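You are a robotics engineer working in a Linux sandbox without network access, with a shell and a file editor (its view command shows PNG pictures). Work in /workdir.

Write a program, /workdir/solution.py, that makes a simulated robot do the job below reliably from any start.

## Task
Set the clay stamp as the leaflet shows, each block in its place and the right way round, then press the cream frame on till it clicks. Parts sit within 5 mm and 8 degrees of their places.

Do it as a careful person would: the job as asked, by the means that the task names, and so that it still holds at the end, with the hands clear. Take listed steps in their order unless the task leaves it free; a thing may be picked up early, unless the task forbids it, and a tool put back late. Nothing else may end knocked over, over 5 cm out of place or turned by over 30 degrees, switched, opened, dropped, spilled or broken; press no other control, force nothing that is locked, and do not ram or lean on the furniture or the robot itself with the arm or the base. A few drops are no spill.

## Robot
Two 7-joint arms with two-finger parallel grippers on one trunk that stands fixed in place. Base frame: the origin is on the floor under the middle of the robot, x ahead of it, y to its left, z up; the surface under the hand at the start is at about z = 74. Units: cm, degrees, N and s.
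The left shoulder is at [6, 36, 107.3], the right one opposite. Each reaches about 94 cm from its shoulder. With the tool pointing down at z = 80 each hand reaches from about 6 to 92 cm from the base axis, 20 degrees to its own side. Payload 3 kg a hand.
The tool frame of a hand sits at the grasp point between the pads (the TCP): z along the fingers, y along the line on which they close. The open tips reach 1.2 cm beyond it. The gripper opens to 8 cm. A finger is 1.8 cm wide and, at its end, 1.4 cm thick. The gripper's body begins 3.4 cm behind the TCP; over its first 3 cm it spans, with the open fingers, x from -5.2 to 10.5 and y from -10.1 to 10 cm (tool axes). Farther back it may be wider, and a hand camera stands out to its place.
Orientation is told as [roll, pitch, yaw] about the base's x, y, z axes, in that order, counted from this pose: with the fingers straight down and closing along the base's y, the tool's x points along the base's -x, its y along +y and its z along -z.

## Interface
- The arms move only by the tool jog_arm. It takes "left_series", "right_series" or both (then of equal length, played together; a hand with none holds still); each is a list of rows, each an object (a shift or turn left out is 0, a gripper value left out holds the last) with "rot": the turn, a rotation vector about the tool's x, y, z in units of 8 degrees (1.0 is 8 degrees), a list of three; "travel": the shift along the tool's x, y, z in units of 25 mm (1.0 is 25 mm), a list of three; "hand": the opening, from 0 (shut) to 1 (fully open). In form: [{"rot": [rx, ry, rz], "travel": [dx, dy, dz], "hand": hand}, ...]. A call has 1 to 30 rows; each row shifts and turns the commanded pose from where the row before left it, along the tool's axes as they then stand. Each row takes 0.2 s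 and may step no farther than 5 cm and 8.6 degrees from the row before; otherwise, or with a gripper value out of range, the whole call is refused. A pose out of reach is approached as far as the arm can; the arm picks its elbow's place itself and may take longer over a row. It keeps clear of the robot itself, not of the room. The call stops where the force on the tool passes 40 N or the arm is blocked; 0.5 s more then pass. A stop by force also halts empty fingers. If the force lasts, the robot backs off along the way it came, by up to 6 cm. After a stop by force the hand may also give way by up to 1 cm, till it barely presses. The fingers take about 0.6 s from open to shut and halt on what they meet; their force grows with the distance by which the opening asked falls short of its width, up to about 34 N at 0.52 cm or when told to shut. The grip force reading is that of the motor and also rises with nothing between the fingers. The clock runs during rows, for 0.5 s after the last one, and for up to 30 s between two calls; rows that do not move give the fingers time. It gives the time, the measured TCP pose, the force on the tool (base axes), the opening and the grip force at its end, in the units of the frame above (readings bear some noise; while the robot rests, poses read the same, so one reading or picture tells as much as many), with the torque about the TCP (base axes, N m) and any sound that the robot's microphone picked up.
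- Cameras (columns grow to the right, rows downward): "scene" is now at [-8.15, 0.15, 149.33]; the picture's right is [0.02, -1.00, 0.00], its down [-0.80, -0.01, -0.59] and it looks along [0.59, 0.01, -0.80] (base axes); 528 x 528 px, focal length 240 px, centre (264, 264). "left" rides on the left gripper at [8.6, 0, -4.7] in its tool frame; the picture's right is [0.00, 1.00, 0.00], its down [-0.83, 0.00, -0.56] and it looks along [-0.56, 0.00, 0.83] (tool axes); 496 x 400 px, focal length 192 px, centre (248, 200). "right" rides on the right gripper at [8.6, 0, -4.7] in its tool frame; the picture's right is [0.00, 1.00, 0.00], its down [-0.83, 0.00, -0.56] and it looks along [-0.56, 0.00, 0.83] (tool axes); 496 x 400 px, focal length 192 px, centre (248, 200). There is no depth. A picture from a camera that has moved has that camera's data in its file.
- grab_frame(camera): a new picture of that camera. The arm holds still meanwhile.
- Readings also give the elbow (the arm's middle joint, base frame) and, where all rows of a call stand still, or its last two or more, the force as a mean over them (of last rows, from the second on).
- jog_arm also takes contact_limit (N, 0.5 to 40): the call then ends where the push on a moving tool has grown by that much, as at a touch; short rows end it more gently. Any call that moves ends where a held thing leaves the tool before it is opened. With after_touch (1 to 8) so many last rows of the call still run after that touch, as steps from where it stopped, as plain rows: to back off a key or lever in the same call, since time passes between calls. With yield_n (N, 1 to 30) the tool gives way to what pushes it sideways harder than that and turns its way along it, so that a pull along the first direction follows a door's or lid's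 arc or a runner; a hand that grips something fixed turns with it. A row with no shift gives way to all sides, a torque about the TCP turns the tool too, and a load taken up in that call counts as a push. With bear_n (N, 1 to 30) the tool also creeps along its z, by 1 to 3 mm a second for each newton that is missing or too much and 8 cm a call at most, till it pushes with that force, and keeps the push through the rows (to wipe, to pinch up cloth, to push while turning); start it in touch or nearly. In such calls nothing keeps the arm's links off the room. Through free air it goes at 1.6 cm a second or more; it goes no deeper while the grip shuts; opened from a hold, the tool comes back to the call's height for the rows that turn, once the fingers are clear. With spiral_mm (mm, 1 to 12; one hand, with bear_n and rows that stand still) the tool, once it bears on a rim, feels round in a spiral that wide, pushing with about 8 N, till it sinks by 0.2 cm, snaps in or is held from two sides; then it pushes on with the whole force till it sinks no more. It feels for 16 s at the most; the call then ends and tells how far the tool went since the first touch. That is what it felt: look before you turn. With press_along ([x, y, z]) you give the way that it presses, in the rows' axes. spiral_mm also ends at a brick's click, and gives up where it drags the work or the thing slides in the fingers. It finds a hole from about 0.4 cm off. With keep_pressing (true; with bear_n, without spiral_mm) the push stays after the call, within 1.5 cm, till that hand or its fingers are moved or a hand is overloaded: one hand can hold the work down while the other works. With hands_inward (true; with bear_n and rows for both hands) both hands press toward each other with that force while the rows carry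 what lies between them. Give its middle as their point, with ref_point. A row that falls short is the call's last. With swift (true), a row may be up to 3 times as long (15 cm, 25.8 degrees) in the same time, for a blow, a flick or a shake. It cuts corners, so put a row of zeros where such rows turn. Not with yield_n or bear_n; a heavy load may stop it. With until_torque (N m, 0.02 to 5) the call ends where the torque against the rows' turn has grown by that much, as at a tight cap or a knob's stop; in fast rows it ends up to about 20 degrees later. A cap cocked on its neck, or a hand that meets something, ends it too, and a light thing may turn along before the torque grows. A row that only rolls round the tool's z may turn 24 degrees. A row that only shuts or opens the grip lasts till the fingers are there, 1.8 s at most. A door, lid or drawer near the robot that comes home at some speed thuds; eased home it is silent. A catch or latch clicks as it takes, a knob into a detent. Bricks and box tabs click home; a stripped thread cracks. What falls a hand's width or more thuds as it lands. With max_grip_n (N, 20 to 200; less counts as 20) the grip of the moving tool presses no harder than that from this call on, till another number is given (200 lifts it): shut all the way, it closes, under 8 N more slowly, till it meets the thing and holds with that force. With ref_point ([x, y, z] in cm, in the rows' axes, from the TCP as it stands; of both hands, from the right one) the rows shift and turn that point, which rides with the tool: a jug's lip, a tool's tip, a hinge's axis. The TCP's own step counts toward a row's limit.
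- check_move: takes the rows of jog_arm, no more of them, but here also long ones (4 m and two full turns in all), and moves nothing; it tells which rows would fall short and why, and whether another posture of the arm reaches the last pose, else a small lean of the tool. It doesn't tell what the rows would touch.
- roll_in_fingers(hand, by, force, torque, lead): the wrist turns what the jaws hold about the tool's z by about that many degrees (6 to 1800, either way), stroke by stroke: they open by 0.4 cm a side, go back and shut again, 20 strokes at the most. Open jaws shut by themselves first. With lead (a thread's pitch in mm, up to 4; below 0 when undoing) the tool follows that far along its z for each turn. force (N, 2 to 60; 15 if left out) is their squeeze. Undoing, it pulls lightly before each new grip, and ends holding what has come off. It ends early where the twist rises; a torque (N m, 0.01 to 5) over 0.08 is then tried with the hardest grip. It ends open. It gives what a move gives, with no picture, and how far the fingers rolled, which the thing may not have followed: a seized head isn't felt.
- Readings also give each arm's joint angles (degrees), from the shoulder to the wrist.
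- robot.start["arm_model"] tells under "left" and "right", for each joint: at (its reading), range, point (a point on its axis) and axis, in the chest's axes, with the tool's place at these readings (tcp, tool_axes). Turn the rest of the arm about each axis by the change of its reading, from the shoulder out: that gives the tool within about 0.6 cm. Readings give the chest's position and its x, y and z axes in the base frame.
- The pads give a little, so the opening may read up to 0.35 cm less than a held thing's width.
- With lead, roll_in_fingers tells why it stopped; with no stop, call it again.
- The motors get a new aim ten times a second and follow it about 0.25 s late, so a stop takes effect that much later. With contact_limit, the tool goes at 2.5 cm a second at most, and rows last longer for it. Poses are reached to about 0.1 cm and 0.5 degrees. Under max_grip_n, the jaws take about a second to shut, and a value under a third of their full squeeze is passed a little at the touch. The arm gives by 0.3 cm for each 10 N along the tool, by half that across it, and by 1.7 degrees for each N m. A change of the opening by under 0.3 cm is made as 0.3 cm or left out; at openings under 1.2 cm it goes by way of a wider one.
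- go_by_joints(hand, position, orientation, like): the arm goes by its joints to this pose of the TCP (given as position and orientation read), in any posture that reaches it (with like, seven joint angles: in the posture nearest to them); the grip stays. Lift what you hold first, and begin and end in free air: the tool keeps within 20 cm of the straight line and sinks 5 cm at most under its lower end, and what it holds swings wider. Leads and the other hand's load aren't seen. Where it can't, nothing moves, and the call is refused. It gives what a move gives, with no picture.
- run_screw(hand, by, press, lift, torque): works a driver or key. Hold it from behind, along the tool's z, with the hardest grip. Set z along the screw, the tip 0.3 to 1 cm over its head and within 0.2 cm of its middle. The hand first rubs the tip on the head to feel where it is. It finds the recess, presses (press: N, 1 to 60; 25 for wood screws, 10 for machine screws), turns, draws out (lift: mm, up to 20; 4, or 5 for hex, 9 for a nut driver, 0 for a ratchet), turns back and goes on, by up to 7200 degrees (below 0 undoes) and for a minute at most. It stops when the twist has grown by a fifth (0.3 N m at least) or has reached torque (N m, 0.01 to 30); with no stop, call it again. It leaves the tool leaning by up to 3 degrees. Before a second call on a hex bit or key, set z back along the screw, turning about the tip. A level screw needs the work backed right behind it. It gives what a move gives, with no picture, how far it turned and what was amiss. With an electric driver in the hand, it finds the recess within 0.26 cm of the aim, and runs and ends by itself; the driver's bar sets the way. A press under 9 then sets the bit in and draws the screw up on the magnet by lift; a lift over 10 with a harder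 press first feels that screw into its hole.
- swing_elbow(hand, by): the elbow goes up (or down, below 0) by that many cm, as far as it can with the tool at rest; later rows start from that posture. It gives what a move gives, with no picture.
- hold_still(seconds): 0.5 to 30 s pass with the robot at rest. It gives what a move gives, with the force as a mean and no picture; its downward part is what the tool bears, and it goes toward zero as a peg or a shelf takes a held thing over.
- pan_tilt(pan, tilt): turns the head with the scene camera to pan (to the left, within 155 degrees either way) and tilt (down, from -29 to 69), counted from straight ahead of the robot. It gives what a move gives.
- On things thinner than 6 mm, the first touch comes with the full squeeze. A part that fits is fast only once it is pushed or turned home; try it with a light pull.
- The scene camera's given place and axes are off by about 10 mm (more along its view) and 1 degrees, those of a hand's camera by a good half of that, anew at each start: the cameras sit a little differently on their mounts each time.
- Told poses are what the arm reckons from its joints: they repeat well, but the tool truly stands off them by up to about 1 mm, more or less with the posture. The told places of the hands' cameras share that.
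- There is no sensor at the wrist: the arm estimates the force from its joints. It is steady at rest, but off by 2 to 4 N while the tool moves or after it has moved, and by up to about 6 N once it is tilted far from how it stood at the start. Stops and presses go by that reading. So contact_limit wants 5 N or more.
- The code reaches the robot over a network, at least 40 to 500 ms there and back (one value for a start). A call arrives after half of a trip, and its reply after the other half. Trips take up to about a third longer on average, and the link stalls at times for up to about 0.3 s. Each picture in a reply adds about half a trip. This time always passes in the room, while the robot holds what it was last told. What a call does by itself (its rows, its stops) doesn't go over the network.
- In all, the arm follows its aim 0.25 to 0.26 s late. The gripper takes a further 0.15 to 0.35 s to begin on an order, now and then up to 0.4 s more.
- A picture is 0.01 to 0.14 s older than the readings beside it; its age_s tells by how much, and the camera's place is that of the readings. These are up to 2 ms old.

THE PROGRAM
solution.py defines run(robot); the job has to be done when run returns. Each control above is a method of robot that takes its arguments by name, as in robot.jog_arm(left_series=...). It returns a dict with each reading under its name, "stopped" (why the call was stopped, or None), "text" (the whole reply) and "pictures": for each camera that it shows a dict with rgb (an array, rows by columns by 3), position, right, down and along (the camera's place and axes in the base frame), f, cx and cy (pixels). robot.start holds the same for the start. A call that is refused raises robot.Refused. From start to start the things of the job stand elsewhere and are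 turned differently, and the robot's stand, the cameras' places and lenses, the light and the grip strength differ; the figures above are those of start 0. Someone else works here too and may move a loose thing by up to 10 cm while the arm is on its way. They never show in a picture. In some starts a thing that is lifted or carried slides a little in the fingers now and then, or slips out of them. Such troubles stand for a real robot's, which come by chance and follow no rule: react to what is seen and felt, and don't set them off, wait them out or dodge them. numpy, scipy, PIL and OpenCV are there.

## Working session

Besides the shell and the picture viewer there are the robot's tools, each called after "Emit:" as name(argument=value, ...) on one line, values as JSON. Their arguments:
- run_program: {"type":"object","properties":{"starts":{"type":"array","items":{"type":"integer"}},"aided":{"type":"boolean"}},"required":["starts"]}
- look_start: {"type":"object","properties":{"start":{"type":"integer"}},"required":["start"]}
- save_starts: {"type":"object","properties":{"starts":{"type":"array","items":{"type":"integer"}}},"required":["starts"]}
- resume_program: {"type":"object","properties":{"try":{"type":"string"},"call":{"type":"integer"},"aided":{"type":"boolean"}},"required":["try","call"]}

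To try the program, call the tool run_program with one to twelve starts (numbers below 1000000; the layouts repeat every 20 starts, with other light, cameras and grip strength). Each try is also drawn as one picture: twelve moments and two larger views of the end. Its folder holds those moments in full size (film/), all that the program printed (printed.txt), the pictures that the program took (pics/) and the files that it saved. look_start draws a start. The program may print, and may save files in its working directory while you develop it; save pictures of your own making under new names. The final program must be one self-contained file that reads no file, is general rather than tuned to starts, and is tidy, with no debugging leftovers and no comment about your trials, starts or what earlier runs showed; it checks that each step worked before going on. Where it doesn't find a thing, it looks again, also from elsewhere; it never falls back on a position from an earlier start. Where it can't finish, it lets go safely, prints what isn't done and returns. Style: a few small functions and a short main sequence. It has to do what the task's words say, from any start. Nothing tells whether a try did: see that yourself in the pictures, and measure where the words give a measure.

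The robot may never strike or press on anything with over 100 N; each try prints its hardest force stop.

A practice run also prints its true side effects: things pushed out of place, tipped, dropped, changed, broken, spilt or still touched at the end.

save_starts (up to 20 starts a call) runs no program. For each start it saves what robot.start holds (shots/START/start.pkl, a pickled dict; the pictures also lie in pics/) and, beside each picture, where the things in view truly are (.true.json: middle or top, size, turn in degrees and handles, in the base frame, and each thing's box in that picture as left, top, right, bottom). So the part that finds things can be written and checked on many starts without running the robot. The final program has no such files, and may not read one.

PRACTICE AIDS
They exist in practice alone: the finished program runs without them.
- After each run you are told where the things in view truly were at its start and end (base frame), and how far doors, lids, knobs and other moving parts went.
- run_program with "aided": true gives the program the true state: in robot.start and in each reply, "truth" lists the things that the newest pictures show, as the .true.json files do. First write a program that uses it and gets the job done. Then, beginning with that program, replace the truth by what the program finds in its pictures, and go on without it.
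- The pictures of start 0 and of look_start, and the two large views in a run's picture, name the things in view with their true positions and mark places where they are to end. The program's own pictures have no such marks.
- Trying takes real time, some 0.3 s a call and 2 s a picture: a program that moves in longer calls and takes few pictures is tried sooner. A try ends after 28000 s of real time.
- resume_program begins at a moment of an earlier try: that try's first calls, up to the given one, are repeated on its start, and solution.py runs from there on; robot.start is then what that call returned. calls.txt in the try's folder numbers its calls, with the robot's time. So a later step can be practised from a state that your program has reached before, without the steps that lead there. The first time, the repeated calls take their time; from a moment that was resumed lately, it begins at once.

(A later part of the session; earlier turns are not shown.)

```bash
cd /workdir && cat see.py
```

```text
"""Sets the clay stamp's blocks into the steel bed as the leaflet shows and presses the frame on."""
import contextlib
import functools
import itertools

import cv2
import numpy as np
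from numpy.linalg import inv, norm
from scipy.optimize import least_squares, minimize, nnls
from scipy.signal import find_peaks
from scipy.spatial.transform import Rotation
from scipy.stats import siegelslopes

TABLE = 74.0


# ---------------------------------------------------------------- poses (4 x 4; cm and degrees)

def pose(at=(0, 0, 0), turn=(0, 0, 0)):
    T = np.eye(4)
    T[:3, :3], T[:3, 3] = Rotation.from_euler("xyz", turn, degrees=True).as_matrix(), at
    return T


def shift(x=0, y=0, z=0, roll=0, pitch=0, yaw=0):
    return pose((x, y, z), (roll, pitch, yaw))


def parts(T):
    """x, y, z, roll, pitch and yaw of a pose."""
    return np.append(T[:3, 3], Rotation.from_matrix(T[:3, :3]).as_euler("xyz", degrees=True))


def apply(T, points):
    return np.asarray(points, float) @ T[:3, :3].T + T[:3, 3]


def grid(*axes):
    return np.array(list(itertools.product(*axes)), float)


# ---------------------------------------------------------------- shapes of the parts

def rectangle(hx, hy, z, cut):
    return ([[(cut - hx, y, z), (hx - cut, y, z)] for y in (-hy, hy)]
            + [[(x, cut - hy, z), (x, hy - cut, z)] for x in (-hx, hx)])


def arc(rx, ry, x=0, y=0, start=0, end=360, n=17):
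    a = np.radians(np.linspace(start, end, n))
    return np.column_stack([x + rx * np.cos(a), y + ry * np.sin(a)])


def box(hx, hy, low, high, x=0, y=0):
    return grid((x - hx, x + hx), (y - hy, y + hy), (low, high))


def walls(hx, hy, ix, iy, low, high):
    return ([box(hx, (hy - iy) / 2, low, high, y=s * (hy + iy) / 2) for s in (-1, 1)]
            + [box((hx - ix) / 2, hy, low, high, x=s * (hx + ix) / 2) for s in (-1, 1)])


class Shape:
    """Points along a thing's edges, and the boxes that make up its body."""

    def __init__(self, lines, boxes=()):
        points, tangents = [], []
        for a, b in np.array(lines, float):
            n = round(7 * norm(b - a) ** 0.5)
            points += [a + (b - a) * (i + 0.5) / n for i in range(n)]
            tangents += [(b - a) / norm(b - a)] * n
        self.points, self.tangents, self.boxes = np.array(points), np.array(tangents), list(boxes)


PAD = np.array([[(.93, 4, .9), (.93, 4.8, .9)], [(.93, 4.89, .8), (.93, 4.89, -.4)],
                [(.8, 4.89, -.51), (-.8, 4.89, -.51)], [(-.93, 4.8, -.51), (-.93, 4.1, -.51)],
                [(-.93, 4.91, -.74), (-.93, 5.57, -2.02)], [(.93, 5.38, .8), (.93, 5.38, -.4)]])
FINGERS = Shape([*PAD, *PAD * (1, -1, 1)])
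FINGER_BODY = [box(1, .75, -.6, 1.15, y=.7), np.vstack([box(1, .35, -.6, -.5, y=1.1), box(1, .55, -2.2, -2, y=2.1)]),
               box(1.1, .9, -4, -2, y=1.85)]
CAMERA = pose((8.56, 0, -4.7), (-34.22, 0, 90))
HOLES = [np.pad(arc(.47, .47, x, n=11)[i:i + 2], ((0, 0), (0, 1)), constant_values=1.2)
         for x in (-10.45, 10.45) for i in range(10)]
BED = Shape(rectangle(11.6, 2.97, 2, .6) + rectangle(9.06, 1.54, 1.97, .1) + rectangle(9.08, 1.555, 1.2, .1),
            walls(11.5, 2.9, 9.1, 1.58, 0, 1.94))
FRAME = Shape(rectangle(11.6, 2.5, 1.17, .6) + rectangle(9.15, 1.28, 1.2, .1) + rectangle(9.15, 1.28, 0, .1) + HOLES,
              walls(11.5, 2.4, 9.18, 1.31, .03, 1.15))
FRAME_LEVELS = ((1.2, 0), (.7, 15), (.7, -15), (0, 0), (2.3, 0), (4.35, 0))
FLAT_SLACK, FRAME_SLACK = (1, 1, 0, 0, 0, 2), (1, 1, .3, 5, 2, 2)
SHEET = np.array([(-21, 12.4, 26.5), (-21, 0, 0), (21, 0, 0), (21, 12.4, 26.5)])
LEAFLET = Shape(list(zip(SHEET, SHEET[1:])))

# The signs as seen from above (mirrored), and each block's hue in degrees and depth of colour.
STROKES = {
    "I": [[(0, -.8), (0, .8)]],
    "T": [[(0, -.8), (0, .8)], [(-.5, .8), (.5, .8)]],
    "V": [[(-.5, .8), (0, -.8), (.5, .8)]],
    "A": [[(-.5, -.8), (0, .8), (.5, -.8)], [(-.33, -.3), (.33, -.3)]],
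    "E": [[(-.5, .8), (.5, .8), (.5, -.8), (-.5, -.8)], [(.5, 0), (-.3, 0)]],
    "R": [[(.5, -.8), (.5, .8), *arc(.42, .4, 0, .4, 90, 270, 7), (.5, 0)], [(.05, 0), (-.5, -.8)]],
    "C": [arc(.55, .8, -.05, 0, -135, 135)],
    "O": [arc(.48, .85)],
}
SIGNS = {name: np.array([[(*(end + dot), z) for end in ends for dot in arc(.16, .16, n=9) for z in (2.9, 3.15)]
                         for line in lines for ends in zip(line, line[1:])]) for name, lines in STROKES.items()}
SIGNS["star"] = np.array([[(*dot, z) for dot in [*arc(1, 1, 0, 0, a - 22.5, a + 22.5, 3) * [[.38], [.76], [.38]], (0, 0)]
                           for z in (2.9, 3.15)] for a in range(0, 360, 45)])
HUES = {"E": (83, 1.05), "R": (59, .75), "C": (31, .68), "O": (-12, .37),
        "V": (-62, .43), "I": (-110, .6), "T": (-146, .58), "A": (163, .41)}
FOOT = np.vstack([box(.76, 1.37, 0, 0), box(.885, 1.5, .13, .7)])
BODY = np.vstack([box(.885, 1.2, .7, 2.7), box(.76, 1.08, 2.85, 2.85)])
TOP = box(.82, 1.14, 2.8, 2.8)


# ---------------------------------------------------------------- pictures

class View:
    """A hand camera's picture, where it was taken from, and the pixels that show the table."""

    def __init__(self, picture, mounts, opening):
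        told = np.eye(4)
        told[:3, :3] = Rotation.from_matrix(np.array([picture[k] for k in ("right", "down", "along")]).T).as_matrix()
        told[:3, 3] = picture["position"]
        self.tool = told @ inv(mounts[0])
        self.camera = self.tool @ mounts[1]
        self.focal, self.centre = picture["f"], np.array([picture["cx"], picture["cy"]]) - 0.5
        self.rgb = cv2.GaussianBlur(np.asarray(picture["rgb"], np.float32), (0, 0), 0.6)
        self.tone = np.log(self.rgb + 25)
        self.free = np.ones(self.rgb.shape[:2], np.uint8)
        if opening is not None:
            for piece, side in itertools.product(FINGER_BODY, (-1, 1)):
                self.cover(self.tool, (piece + (0, opening / 2, 0)) * (1, side, 1))
            self.cover(self.tool, box(2.2, 10, -4, -3.4))

    def colours(self):
        """Each pixel's lightness and its colour as a complex number, both counted from the table's."""
        spots = grid(range(28, 90, 2), range(-45, 45, 2), [TABLE])
        spots = spots[self.sees(spots)]
        table = np.median(sample(self.rgb, self.pixels(spots)) if len(spots) else self.rgb.reshape(-1, 3), axis=0)
        tone = np.log((self.rgb + 12) / (table + 12))
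        return tone.mean(2), tone @ np.array([.707 + .408j, -.707 + .408j, -.816j], np.complex64)

    def pixels(self, points):
        q = apply(inv(self.camera), points)
        return self.centre + self.focal * q[..., :2] / np.maximum(q[..., 2:], 0.1)

    def ground(self, uv, z):
        """Where the rays of these pixels meet the height z."""
        ray = np.insert((np.asarray(uv) - self.centre) / self.focal, 2, 1, axis=-1) @ self.camera[:3, :3].T
        return self.camera[:3, 3] + ray * (z - self.camera[2, 3]) / np.minimum(ray[..., 2:], -1e-3)

    def cover(self, place, corners):
        hull = cv2.convexHull(self.pixels(apply(place, corners)).astype(np.int32))
        cv2.fillConvexPoly(self.free, hull, 0)
        cv2.polylines(self.free, [hull], True, 0, 4)

    def sees(self, points, solids=()):
        uv = self.pixels(points)
        seen = ((uv > 3) & (uv < 2 * self.centre - 3)).all(1) & (sample(self.free, uv)[:, 0] > 0)
        for place, boxes in solids:
            start = apply(inv(place), points)
            ray = apply(inv(place), self.camera[:3, 3]) - start + 1e-9
            for corners in boxes:
                a, b = (corners.min(0) - start) / ray, (corners.max(0) - start) / ray
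                near, far = np.minimum(a, b).max(1), np.maximum(a, b).min(1)
                seen &= (near > far) | (far < 0) | (near > 1)
        return seen


def sample(image, uv):
    spots = uv.reshape(-1, uv.shape[-2], 2).astype(np.float32)
    return cv2.remap(image, spots, None, cv2.INTER_LINEAR).reshape(*uv.shape[:-1], -1)


# ---------------------------------------------------------------- finding things by their edges

def search(shape, view, spots, turns, blur, count=1):
    """The poses, out of all spots with all turns, at which most of the shape's edges lie along the picture's."""
    slope = cv2.Sobel(view.tone, -1, 1, 0) + 1j * cv2.Sobel(view.tone, -1, 0, 1)
    field = view.free * (slope ** 2).sum(2) / ((abs(slope) ** 2).sum(2) + 0.3 ** 2)
    field = cv2.GaussianBlur(np.dstack([field.real, field.imag]).astype(np.float32), (0, 0), blur)
    pick, scores = np.linspace(0, len(shape.points) - 1, 48).astype(int), []
    for turn in turns:
        back = (inv(view.camera) @ pose(turn=turn))[:3, :3].T
        q = apply(inv(view.camera), spots).astype(np.float32)[:, None] + (shape.points[pick] @ back).astype(np.float32)
        flat, t = (q[..., 0] + 1j * q[..., 1]) / np.maximum(q[..., 2], 0.1), shape.tangents[pick] @ back
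        along = (t[:, 0] + 1j * t[:, 1]).astype(np.complex64) - flat * t[:, 2].astype(np.float32) + 1e-6
        edges = sample(field, view.centre + view.focal * np.dstack([flat.real, flat.imag]))
        scores.append(-((edges[..., 0] + 1j * edges[..., 1]) * along.conj() / along).real.sum(1))
    best, score, turn = [], np.max(scores, axis=0), np.argmax(scores, axis=0)
    for _ in range(count):
        i = np.argmax(score)
        best.append(pose(spots[i], turns[turn[i]]))
        score[norm(spots - spots[i], axis=1) < 4] = -np.inf
    return best


def find_edges(view, shape, place, radius, solids):
    """For each visible point of the shape, the picture's edge nearby: its pixel, normal and strength."""
    points = apply(place, shape.points)
    seen = np.flatnonzero(view.sees(points, [(place, shape.boxes), *solids]))
    if not len(seen):
        return seen, np.zeros((0, 2)), np.zeros((0, 2)), np.zeros(0)
    uv = view.pixels(points[seen])
    along = view.pixels(apply(place, (shape.points + 0.01 * shape.tangents)[seen])) - uv
    along /= norm(along, axis=1, keepdims=True) + 1e-9
    normal = along[:, ::-1] * (1, -1)
    offsets = np.arange(-radius - 1, radius + 1.1, 0.5)
    line = uv[:, None] + offsets[:, None] * normal[:, None]
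    profile = sum(sample(view.tone, line + t * along[:, None]) for t in (-1, 0, 1)) / 3
    slope = norm(profile[:, 2:] - profile[:, :-2], axis=2)
    before, middle, after = slope[:, :-2], slope[:, 1:-1], slope[:, 2:]
    offsets = offsets[2:-2] + 0.25 * np.clip((after - before) / (2 * middle - before - after + 1e-9), -1, 1)
    strength = (middle >= np.maximum(before, after)) * middle ** 2 / (middle ** 2 + 0.06 ** 2)
    best = np.arange(len(seen)), np.argmax(strength * np.exp(-(offsets / radius) ** 2), axis=1)
    return seen, uv + offsets[best][:, None] * normal, normal, strength[best]


def fit(shape, place, views, slack, radii=(6, 4, 3, 2, 2), solids=()):
    """Pulls the shape onto the pictures' edges. Gives its pose and the share of its edges that match."""
    slack, x = np.array(slack, float), np.zeros(6)
    free = np.flatnonzero(slack)

    def misses(x):
        points = apply(place @ shift(*x), shape.points)
        return np.concatenate([((view.pixels(points[i]) - at) * normal).sum(1)
                               for view, (i, at, normal, _) in zip(views, found)])

    for radius in radii:
        found = [find_edges(view, shape, place @ shift(*x), radius, solids) for view in views]
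        strength, miss = np.concatenate([f[3] for f in found]), misses(x)
        slopes = np.array([misses(x + 1e-3 * np.eye(6)[k]) - miss for k in free]).T / 1e-3
        step = np.zeros(len(free))
        for _ in range(8):
            weighted = slopes.T * strength / (1 + ((miss + slopes @ step) / (radius / 4)) ** 2) ** 2
            step = np.linalg.solve(weighted @ slopes + np.diag(slack[free] ** -2),
                                   -weighted @ miss - x[free] / slack[free] ** 2)
        x[free] += step
    return place @ shift(*x), np.sum(strength * np.exp(-misses(x) ** 2)) / max(len(miss), 60)


def calibrate(pictures, tools):
    """Where a camera is told to sit on its hand, and where it really does, going by the open fingers in its pictures."""
    told = CAMERA.copy()
    told[:3, 3] = np.mean([apply(inv(tool), picture["position"]) for picture, tool in zip(pictures, tools)], axis=0)
    view = View(dict(pictures[0], rgb=np.mean([p["rgb"] for p in pictures], axis=0)), (told, told), None)
    view.camera = CAMERA
    offsets = grid(np.linspace(-1.4, 1.4, 27), np.linspace(-1.4, 1.4, 27), np.linspace(-3, 3, 41)) @ CAMERA[:3, :3].T
    start, = search(FINGERS, view, offsets, [(0, 0, 0)], 1.2)
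    fingers, share = fit(FINGERS, start, [view], (1, 1, 1, .8, .8, .8), (4, 3, 2, 2))
    return (told, inv(fingers) @ CAMERA), share


def home_in(shape, near, view, reach=2, levels=((0, 0),), slack=FLAT_SLACK):
    """Fits a shape that lies roughly at a pose, at one of these levels (height and roll)."""
    x, y, _, _, _, yaw = parts(near)
    steps, tries = np.linspace(-reach, reach, 17), []
    for z, roll in levels:
        turns = grid([roll], [0], yaw + np.linspace(-3, 3, 9) * reach)
        start, = search(shape, view, grid(x + steps, y + steps, [TABLE + z]), turns, 1)
        tries.append(fit(shape, start, [view], slack, (3, 2, 2)))
    return max(tries, key=lambda t: t[1])


def find_leaflet(views):
    spots, turns = grid(np.arange(68, 104, .8), np.arange(-30, 22, 1.2), [TABLE]), grid([0], [0], range(-114, -65, 3))
    return max((fit(LEAFLET, home_in(LEAFLET, near, view)[0], views, FLAT_SLACK, (4, 3, 3))
                for view in views for near in search(LEAFLET, view, spots, turns, 2, 2)), key=lambda t: t[1])


def steel(view, place):
    """How much bluer than the table a long part's rails are: about 1 for the bed and 0 for the frame."""
    rails = view.pixels(apply(place, grid(range(-9, 10), (-2, 2), [1.6])))
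    return np.clip(-np.median(sample(view.colours[1].imag.astype(np.float32), rails)) / 0.08 - 0.7, 0, 1)


def find_long_parts(views):
    """The poses of the bed and the frame, each still open to a half turn."""
    spots, turns = grid(np.arange(30, 92, 1), np.arange(-32, 32, 1), [TABLE]), grid([0], [0], range(0, 180, 6))
    beds, frames = [], []
    for view in views:
        for near in search(BED, view, spots, turns, 2.5, 3):
            for shape, found, tint, how in ((BED, beds, 0.2, ()), (FRAME, frames, -0.2, (2, FRAME_LEVELS, FRAME_SLACK))):
                place, share = home_in(shape, near, view, *how)
                found.append((share * view.sees(apply(place, shape.points)).mean() + tint * steel(view, place), place))
    return [max(found, key=lambda t: t[0])[1] for found in (beds, frames)]


def stripe_side(view, bed):
    """The bed's pose turned so that the red stripe is on its -y wall, told from a view of either wall."""
    side = np.sign(apply(inv(bed), view.camera[:3, 3])[1])
    wall = view.pixels(apply(bed, grid(range(-5, 6), [3 * side], [1.5])))
    red = np.median(sample(view.colours[1].real.astype(np.float32), wall)) > 0.22
    return bed if red == (side < 0) else bed @ shift(yaw=180)


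# ---------------------------------------------------------------- finding blocks by colour and outline

def ink(view, name):
    """How strongly each pixel has the block's colour, and which pixels can tell."""
    light, colour = view.colours
    if name == "star":
        return -light - 1.5 * colour.imag, view.free * cv2.erode((abs(colour) < 0.3).astype(np.uint8), np.ones((4, 4)))
    hue, depth = HUES[name]
    turned = colour * np.exp(-1j * np.radians(hue))
    spread = abs(np.angle(turned + 0.1, deg=True))
    return np.clip(turned.real / depth * np.clip((21 - spread) / 9, 0, 1), 0, 0.8), view.free


def patches(view, name, level=0.33, thick=0):
    """The spots over the table with a patch of the block's colour and size, at least so thick, and their strengths."""
    def square(side):
        return np.ones([2 * round(side / 2 * view.focal / (view.camera[2, 3] - TABLE)) + 1] * 2)
    image, valid = ink(view, name)
    if name == "star":
        image = cv2.morphologyEx(image, cv2.MORPH_TOPHAT, square(5)) - 0.2
    inked = cv2.morphologyEx((image > level) * valid, cv2.MORPH_OPEN, np.ones((2, 2)))
    mask = cv2.morphologyEx(cv2.morphologyEx(inked, cv2.MORPH_CLOSE, square(0.7 + thick)), cv2.MORPH_OPEN, square(thick))
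    count, labels, stats, centres = cv2.connectedComponentsWithStats(mask)
    for i, spot in zip(range(1, count), view.ground(centres[1:], TABLE + 1.5)):
        size = stats[i, 4] * (apply(inv(view.camera), spot)[2] / view.focal) ** 2
        depths = image[(labels == i) & (inked > 0)]
        if 1.5 < size < 25 and len(depths) > stats[i, 4] / 3 and spot[0] > 24 and abs(spot[1]) < 52:
            yield spot, np.percentile(depths, 60)


class Patch:
    """The part of a picture round a block, to be compared with drawings of that block."""

    def __init__(self, view, name, middle):
        self.view, self.name = view, name
        uv = view.pixels(middle + box(2, 2, -2, 2))
        self.corner = np.clip(uv.min(0), 0, 2 * view.centre - 8).astype(int)
        self.size = np.clip(uv.max(0), self.corner + 8, 2 * view.centre).astype(int) - self.corner
        window = tuple(slice(a, a + n) for a, n in zip(self.corner[::-1], self.size[::-1]))
        self.ink, self.valid = (image[window].astype(np.float32) for image in ink(view, name))
        self.seen = self.detail(self.ink)

    def detail(self, image):
        """The image without its slow shading."""
        total, weight = (cv2.GaussianBlur(m, (0, 0), min(self.size.max() / 16, 4)) for m in (image * self.valid, self.valid))
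        return self.valid * (image - total / (weight + 1e-6))

    def draw(self, place):
        """Masks of the block's body, its top and its sign."""
        body, top, sign = np.zeros((3, *4 * self.size[::-1]), np.uint8)
        outlines = [(body, FOOT), (body, BODY)]
        if apply(inv(place), self.view.camera[:3, 3])[2] > 3.2:
            outlines += [(top, TOP), *((sign, stroke) for stroke in SIGNS[self.name])]
        for mask, corners in outlines:
            dots = (self.view.pixels(apply(place, corners)) - self.corner + 0.5) * 64 - 8
            cv2.fillConvexPoly(mask, cv2.convexHull(dots.astype(np.int32)), 255, shift=4)
        return [cv2.GaussianBlur(cv2.resize(mask, self.size, interpolation=cv2.INTER_AREA) / np.float32(255), (0, 0), 0.9)
                for mask in (body & ~sign, top & ~sign, sign)]

    def likeness(self, place):
        """How much of the patch the block explains at this pose, from 0 to 1."""
        masks = self.draw(place)
        body, top, sign = (self.detail(mask).ravel() for mask in masks)
        _, rest = nnls(np.column_stack([body, body - 0.7 * top, body + top, body + sign * (0.7 if self.name == "E" else -1)]), self.seen.ravel())
        filled = np.sum(masks[0] * self.valid * self.ink) / (np.sum(masks[0] * self.valid) + 1)
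        return (1 - (rest / (norm(self.seen) + 1e-6)) ** 2) * np.clip(filled / 0.4, 0, 1)

    def slide(self, place):
        """The pose shifted level to where its drawing best matches the patch, and how well it does."""
        drawing, reach = self.detail(self.draw(place)[0]), self.size.max() // 6
        _, best, _, at = cv2.minMaxLoc(cv2.matchTemplate(np.pad(self.seen, reach), drawing, cv2.TM_CCORR))
        middle = apply(place, (0, 0, 1.5))
        moved = self.view.ground(self.view.pixels(middle) + at - reach, middle[2])
        return pose(moved - middle) @ place, best / (norm(drawing) + 1e-6)

    def refine(self, place, steps, axes=None):
        """Climbs to the best pose nearby; steps are the first moves tried along and about the given axes."""
        axes = pose(apply(place, (0, 0, 1.5))) if axes is None else axes
        moves = np.diag(np.array(steps, float))[np.flatnonzero(steps)]

        def moved(x):
            return axes @ shift(*x @ moves) @ inv(axes) @ place
        best = minimize(lambda x: -self.likeness(moved(x)), np.zeros(len(moves)), method="Nelder-Mead",
                        options=dict(initial_simplex=np.eye(len(moves) + 1, len(moves), -1), xatol=0.05, fatol=1e-3))
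        return moved(best.x), -best.fun


def find_block(view, name, spot, rests):
    """The best pose of a block with its middle near a spot, resting in one of these ways, and its likeness."""
    patch, tries = Patch(view, name, spot), []
    for rest, half in itertools.product(rests, (0, 180)):
        starts = [patch.slide(shift(*spot[:2], TABLE, yaw=half + yaw) @ rest) for yaw in range(0, 180, 12)]
        tries.append(patch.refine(max(starts, key=lambda t: t[1])[0], (.15, .15, 0, 0, 0, 6)))
    return max(tries, key=lambda t: t[1])


def held_block(view, place):
    """How a block has slid and tipped in the fingers, from where its near face begins and ends; None if unseen."""
    eye = apply(inv(place), view.camera[:3, 3])
    face, heights = 0.885 * np.sign(eye[0]), np.arange(-2.6, 4, 0.02)
    strip = view.pixels(apply(place, grid([face], np.linspace(-.9, .9, 9), heights)))
    tone = sample(view.tone, strip).reshape(9, -1, 3).mean(0)
    step = tone[6:] - tone[:-6]
    low = max((h for h in heights[3 + find_peaks(norm(step, axis=1), 0.12)[0]] if h < 1), default=None)
    if low is None:
        return None
    darkening = (0.02 - step.mean(1)) * np.exp(-((heights[3:-3] - low - 2.8) / 0.35) ** 2)
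    high, axes = heights[3 + np.argmax(darkening)], inv(place) @ view.tool

    def moved(x):
        return axes @ shift(x=x[0], z=x[1], pitch=x[2]) @ inv(axes)

    def misses(x):
        rays = apply(moved(x), [(face * .97, 0, .1), (face * .86, 0, 2.85)]) - eye
        return np.append((eye[2] + rays[:, 2] * (face - eye[0]) / rays[:, 0] - (low, high)) / 0.05, x / (.05, 1, 2))
    return place @ moved(least_squares(misses, np.zeros(3)).x)


def read_sign(view, place, name, aside):
    """How well the sign of a block near this pose matches, and how far along x and y from the pose it lies."""
    xs, ys = np.arange(-1.5, 1.51, .05), np.arange(-1.1 - aside, 1.11 + aside, .05)
    seen = sample(view.tone, view.pixels(apply(place, grid(xs, ys, [3.15]))).reshape(len(xs), -1, 2)).mean(2)
    drawing = np.zeros((33, 45), np.float32)
    for stroke in SIGNS[name]:
        cv2.fillConvexPoly(drawing, cv2.convexHull(np.int32(np.round(stroke[:, 1::-1] / .05 + (22, 16)))), -1 if name == "E" else 1)
    around = np.float32(cv2.GaussianBlur(abs(drawing), (0, 0), 3) > 0.04)
    matches = cv2.matchTemplate(seen, cv2.GaussianBlur(drawing, (0, 0), 2), cv2.TM_CCOEFF_NORMED, mask=around)
    _, match, _, (j, i) = cv2.minMaxLoc(np.nan_to_num(matches, posinf=0))
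    return match, xs[i + 16], ys[j + 22]
```

```bash
cd /workdir && cat lg2.sh; ls runs | tail -8; ./lg2.sh 023_start72 150 300 | tail -60
```

```text
#!/bin/bash
# usage: lg2.sh run  -> recovery story
grep -E '^\[[0-9]+\] (DROP|AWKWARD|plan rough|TROUBLE|sight .*up (-|0\.)|row .*False|press|sight frame|frame)|stopped.*40' /workdir/runs/$1/log.txt | sed -E 's/ +/ /g; s/\[ /[/g; s/ 0\. 0\. / /g' | cut -c1-${2:-110} | head -${3:-45}
022_start72
022_start76
023_start61
023_start64
023_start67
023_start69
023_start72
023_start76
[18] frame [82.5 -6.57 75.04 2.25 0.08 88.49]
[22] row star 0.48 0.48 -0.55 0.10 False
[25] sight star 0.67@[81.3 12.8 74. ] up 1.0 102 0.29@[80.2 11.9 74.9] up 0.0 18
[175] sight frame [82.62 -6.73 75.19 0.4 -0.45 89.21] 0.62
[177] sight frame [82.67 -6.73 75.1 0.15 0.2 89.11] 0.70
[179] sight frame [82.61 -6.71 75.22 1.38 -0.33 89.03] 0.63
[190] sight frame [69.96 12.11 73.99 -0.51 -0.04 89.16] 0.63
[197] DROP ('frame', 10) travel [62.02 -9.46 80.68 0.02 0. 8.18]
[197] TROUBLE test drop
[218] frame [61.98 -6.37 74.99 -24.26 -0.14 11.95]
[220] sight frame [61.43 -6.25 74.48 -14.45 -0.55 11.54] 0.43
[220] TROUBLE the frame is not where it was
[239] frame [60.52 -10.27 76.59 7.86 0.83 12.12]
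[241] sight frame [61.36 -9.56 74.12 -5.86 0.23 12.09] 0.54
[241] AWKWARD no hand can take the frame
[241] TROUBLE no hand can take the frame
[260] frame [61.7 -6.58 75. -27.3 0.29 11.9 ]
[262] sight frame [61.38 -5.82 75.02 -4.56 0.11 11.98] 0.43
[262] TROUBLE the frame is not where it was
[281] frame [61.97 -6.46 75.08 -26.99 -0.02 12.01]
[283] sight frame [61.54 -6.29 76.51 -0.7 0.7 12.31] 0.40
[283] TROUBLE the frame is not where it was
```

```bash
cd /workdir && ./lg2.sh 023_start69 150 300 | tail -50; cat devdrop.py
```

```text
[20] frame [71.96 -0.08 75.19 -0.74 -0.21 88.77]
[24] row star 0.48 0.48 0.15 -0.25 False
[24] row star 0.47 0.46 -0.05 -0.10 False
[196] sight frame [71.86 -0.25 75.14 0.65 0.27 88.29] 0.69
[203] DROP ('frame', 10) travel [59.82 0.52 80.75 0.05 0.02 103.24]
[203] TROUBLE test drop
[228] frame [59.87 1.02 74.99 1.41 -0.96 104.97]
[228] AWKWARD no hand can take the frame
[228] TROUBLE no hand can take the frame
[247] frame [63.34 1.91 75.3 30.25 -0.21 104.65]
[250] sight frame [63.39 1.96 76.17 0.69 1. 103.95] 0.44
[250] TROUBLE the frame is not where it was
[268] frame [63.3 1.92 75.33 30.56 -0.08 104.58]
[271] sight frame [62.5 1.85 77.96 -1.94 0.08 104.5 ] 0.54
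[273] sight frame [63.42 1.84 74.63 20.29 -0.54 104.11] 0.45
[275] sight frame [62.94 1.78 76.35 0.99 0.15 104.61] 0.46
[280] AWKWARD the fingers missed the frame
[280] TROUBLE the fingers missed the frame
[298] frame [63.62 1.95 75.24 28.37 -0.15 104.54]
[301] sight frame [63.72 1.97 76.16 0.24 0.13 104.43] 0.48
[303] sight frame [63.59 1.85 74.67 25.29 -0.11 104.47] 0.69
[305] sight frame [64.09 2.18 75.3 -4.51 -0.52 104.82] 0.47
[311] AWKWARD the fingers missed the frame
[311] TROUBLE the fingers missed the frame


# ---- test only: let go of each part once, to practise the recovery
import sys as _sys
_move, _dropped, _rng = Arm.move, set(), np.random.default_rng()
_ONLY = __ONLY__


def _drop_move(self, *goals, **k):
    caller = _sys._getframe(1).f_code.co_name
    if self.load is not None and self.load.name in _ONLY and caller in ("lower_in", "travel"):
        key = (self.load.name, len(_sys._getframe(1).f_locals.get("scene", _sys._getframe(1).f_locals.get("self")).filled))
        if key not in _dropped and _rng.random() < (0.15 + 0.5 * (key[0] == "frame") if caller == "travel" else 1 if "contact_limit" in k else 0.65):
            _dropped.add(key)
            poses = self.way(goals, 0.5)
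            _move(self, poses[int(_rng.uniform(0.3 if "contact_limit" not in k else 0, 0.8 if "contact_limit" in k else 1) * len(poses))], step=3)
            self.fingers(self.width + 0.8); self.fingers(0)
            note("DROP", key, caller, parts(self.aim @ inv(self.grip)))
            raise Trouble("test drop")
    return _move(self, *goals, **k)


Arm.move = _drop_move

_note, _since = note, [0]


def note(*a, **k):
    _note(*a, **k)
    if a[0] in ("DROP", "slid"):
        _since[0] = 0
    if a[0] == "TROUBLE":
        _since[0] += 1
        if _since[0] > 4:
            _since[0] = -99
            raise RuntimeError("stuck")
```

```bash
cd /workdir && ./lg2.sh 023_start61 150 300 | tail -50; ls runs/023_start61 | head; grep -n "heard\|snap\|click" runs/023_start61/log.txt | cut -c1-220 | tail -20
```

```text
[325] row star 0.46 0.46 0.25 -0.30 False
[325] row V -0.02 -0.07 0.70 -0.35 False
[325] row I -0.04 -0.02 0.55 -0.35 False
[328] sight star 0.77@[68.7 33.2 75.6] up -0.1 -34 0.40@[69.5 34.4 74. ] up 1.0 146
[328] AWKWARD no hand can take the star
[332] plan rough star left [0. 0. 1.55 0. ] [-36.27 -17.15] [46. 36. 74. 10.54]
[343] sight star 0.74@[46.3 34.9 75.6] up -0.1 11 0.25@[46. 36.3 74. ] up 1.0 14
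[345] sight star 0.84@[46.3 34.7 75.6] up -0.1 11 0.45@[46. 36.3 74. ] up 1.0 11
[371] sight O 0.93@[70.2 32.2 75.6] up -0.1 -35 0.26@[70.9 33.3 74. ] up 1.0 149
[373] sight O 0.89@[70. 32. 75.6] up -0.1 -36 0.30@[71. 33.4 74. ] up 1.0 145
[402] sight V 0.32@[47. -34.5 74. ] up 1.0 -125 0.04@[45.5 -34. 74.9] up 0.0 -44
[402] AWKWARD the V block does not stand where it was
[406] plan rough V right [-0.4 0. 1.55 180. ] [32.99 4.85] [46. -20. 74. -126.25]
[450] sight frame [66.27 -10.52 74.08 1.96 0.43 53.66] 0.65
[452] sight frame [66.3 -10.39 73.98 0.94 -0.09 53.47] 0.65
[462] sight frame [57.91 -28.09 73.98 4.03 -0.34 53.61] 0.59
[472] sight frame [57.97 -27.91 73.98 3.71 -0.4 53.31] 0.59
[482] sight frame [58.04 -27.95 73.99 3.86 -0.09 53.37] 0.59
[492] sight frame [57.97 -27.95 73.98 4.57 -0.01 53.3 ] 0.57
[502] sight frame [57.88 -28.09 73.89 0.16 -0.83 53.3 ] 0.59
[511] press False 77.54
[517] press False 78.57
[522] press False 78.59
[527] press False 78.56
[532] press False 78.58
[533] TROUBLE the frame has not clicked
[552] frame [62. -5.13 76.07 2.63 0.08 53.93]
[556] press False 78.58
[561] press False 78.61
[566] press False 78.60
[571] press False 78.58
[572] TROUBLE the frame has not clicked
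[591] frame [61.95 -5.13 76.1 2.7 0.62 53.74]
[595] press False 78.56
[600] press False 78.58
[605] press False 78.58
[610] press False 78.58
[611] TROUBLE the frame has not clicked
[630] frame [61.98 -5.13 76.07 1.29 0.33 53.82]
[634] press False 78.57
[639] press False 78.58
[644] press False 78.58
[649] press False 78.55
[650] TROUBLE the frame has not clicked
[670] frame [61.99 -5.12 76.07 1.11 -0.06 53.91]
[674] press False 78.56
[679] press False 78.58
[684] press False 78.57
[689] press False 78.58
[690] TROUBLE the frame has not clicked
calls.txt
film
film.png
log.txt
pics
printed.txt
record.pkl
solution.py
805:[533] TROUBLE the frame has not clicked
851:[572] TROUBLE the frame has not clicked
897:[611] TROUBLE the frame has not clicked
943:[650] TROUBLE the frame has not clicked
990:[690] TROUBLE the frame has not clicked
999:    raise Trouble("the frame has not clicked")
1000:<run_path>.Trouble: the frame has not clicked
```

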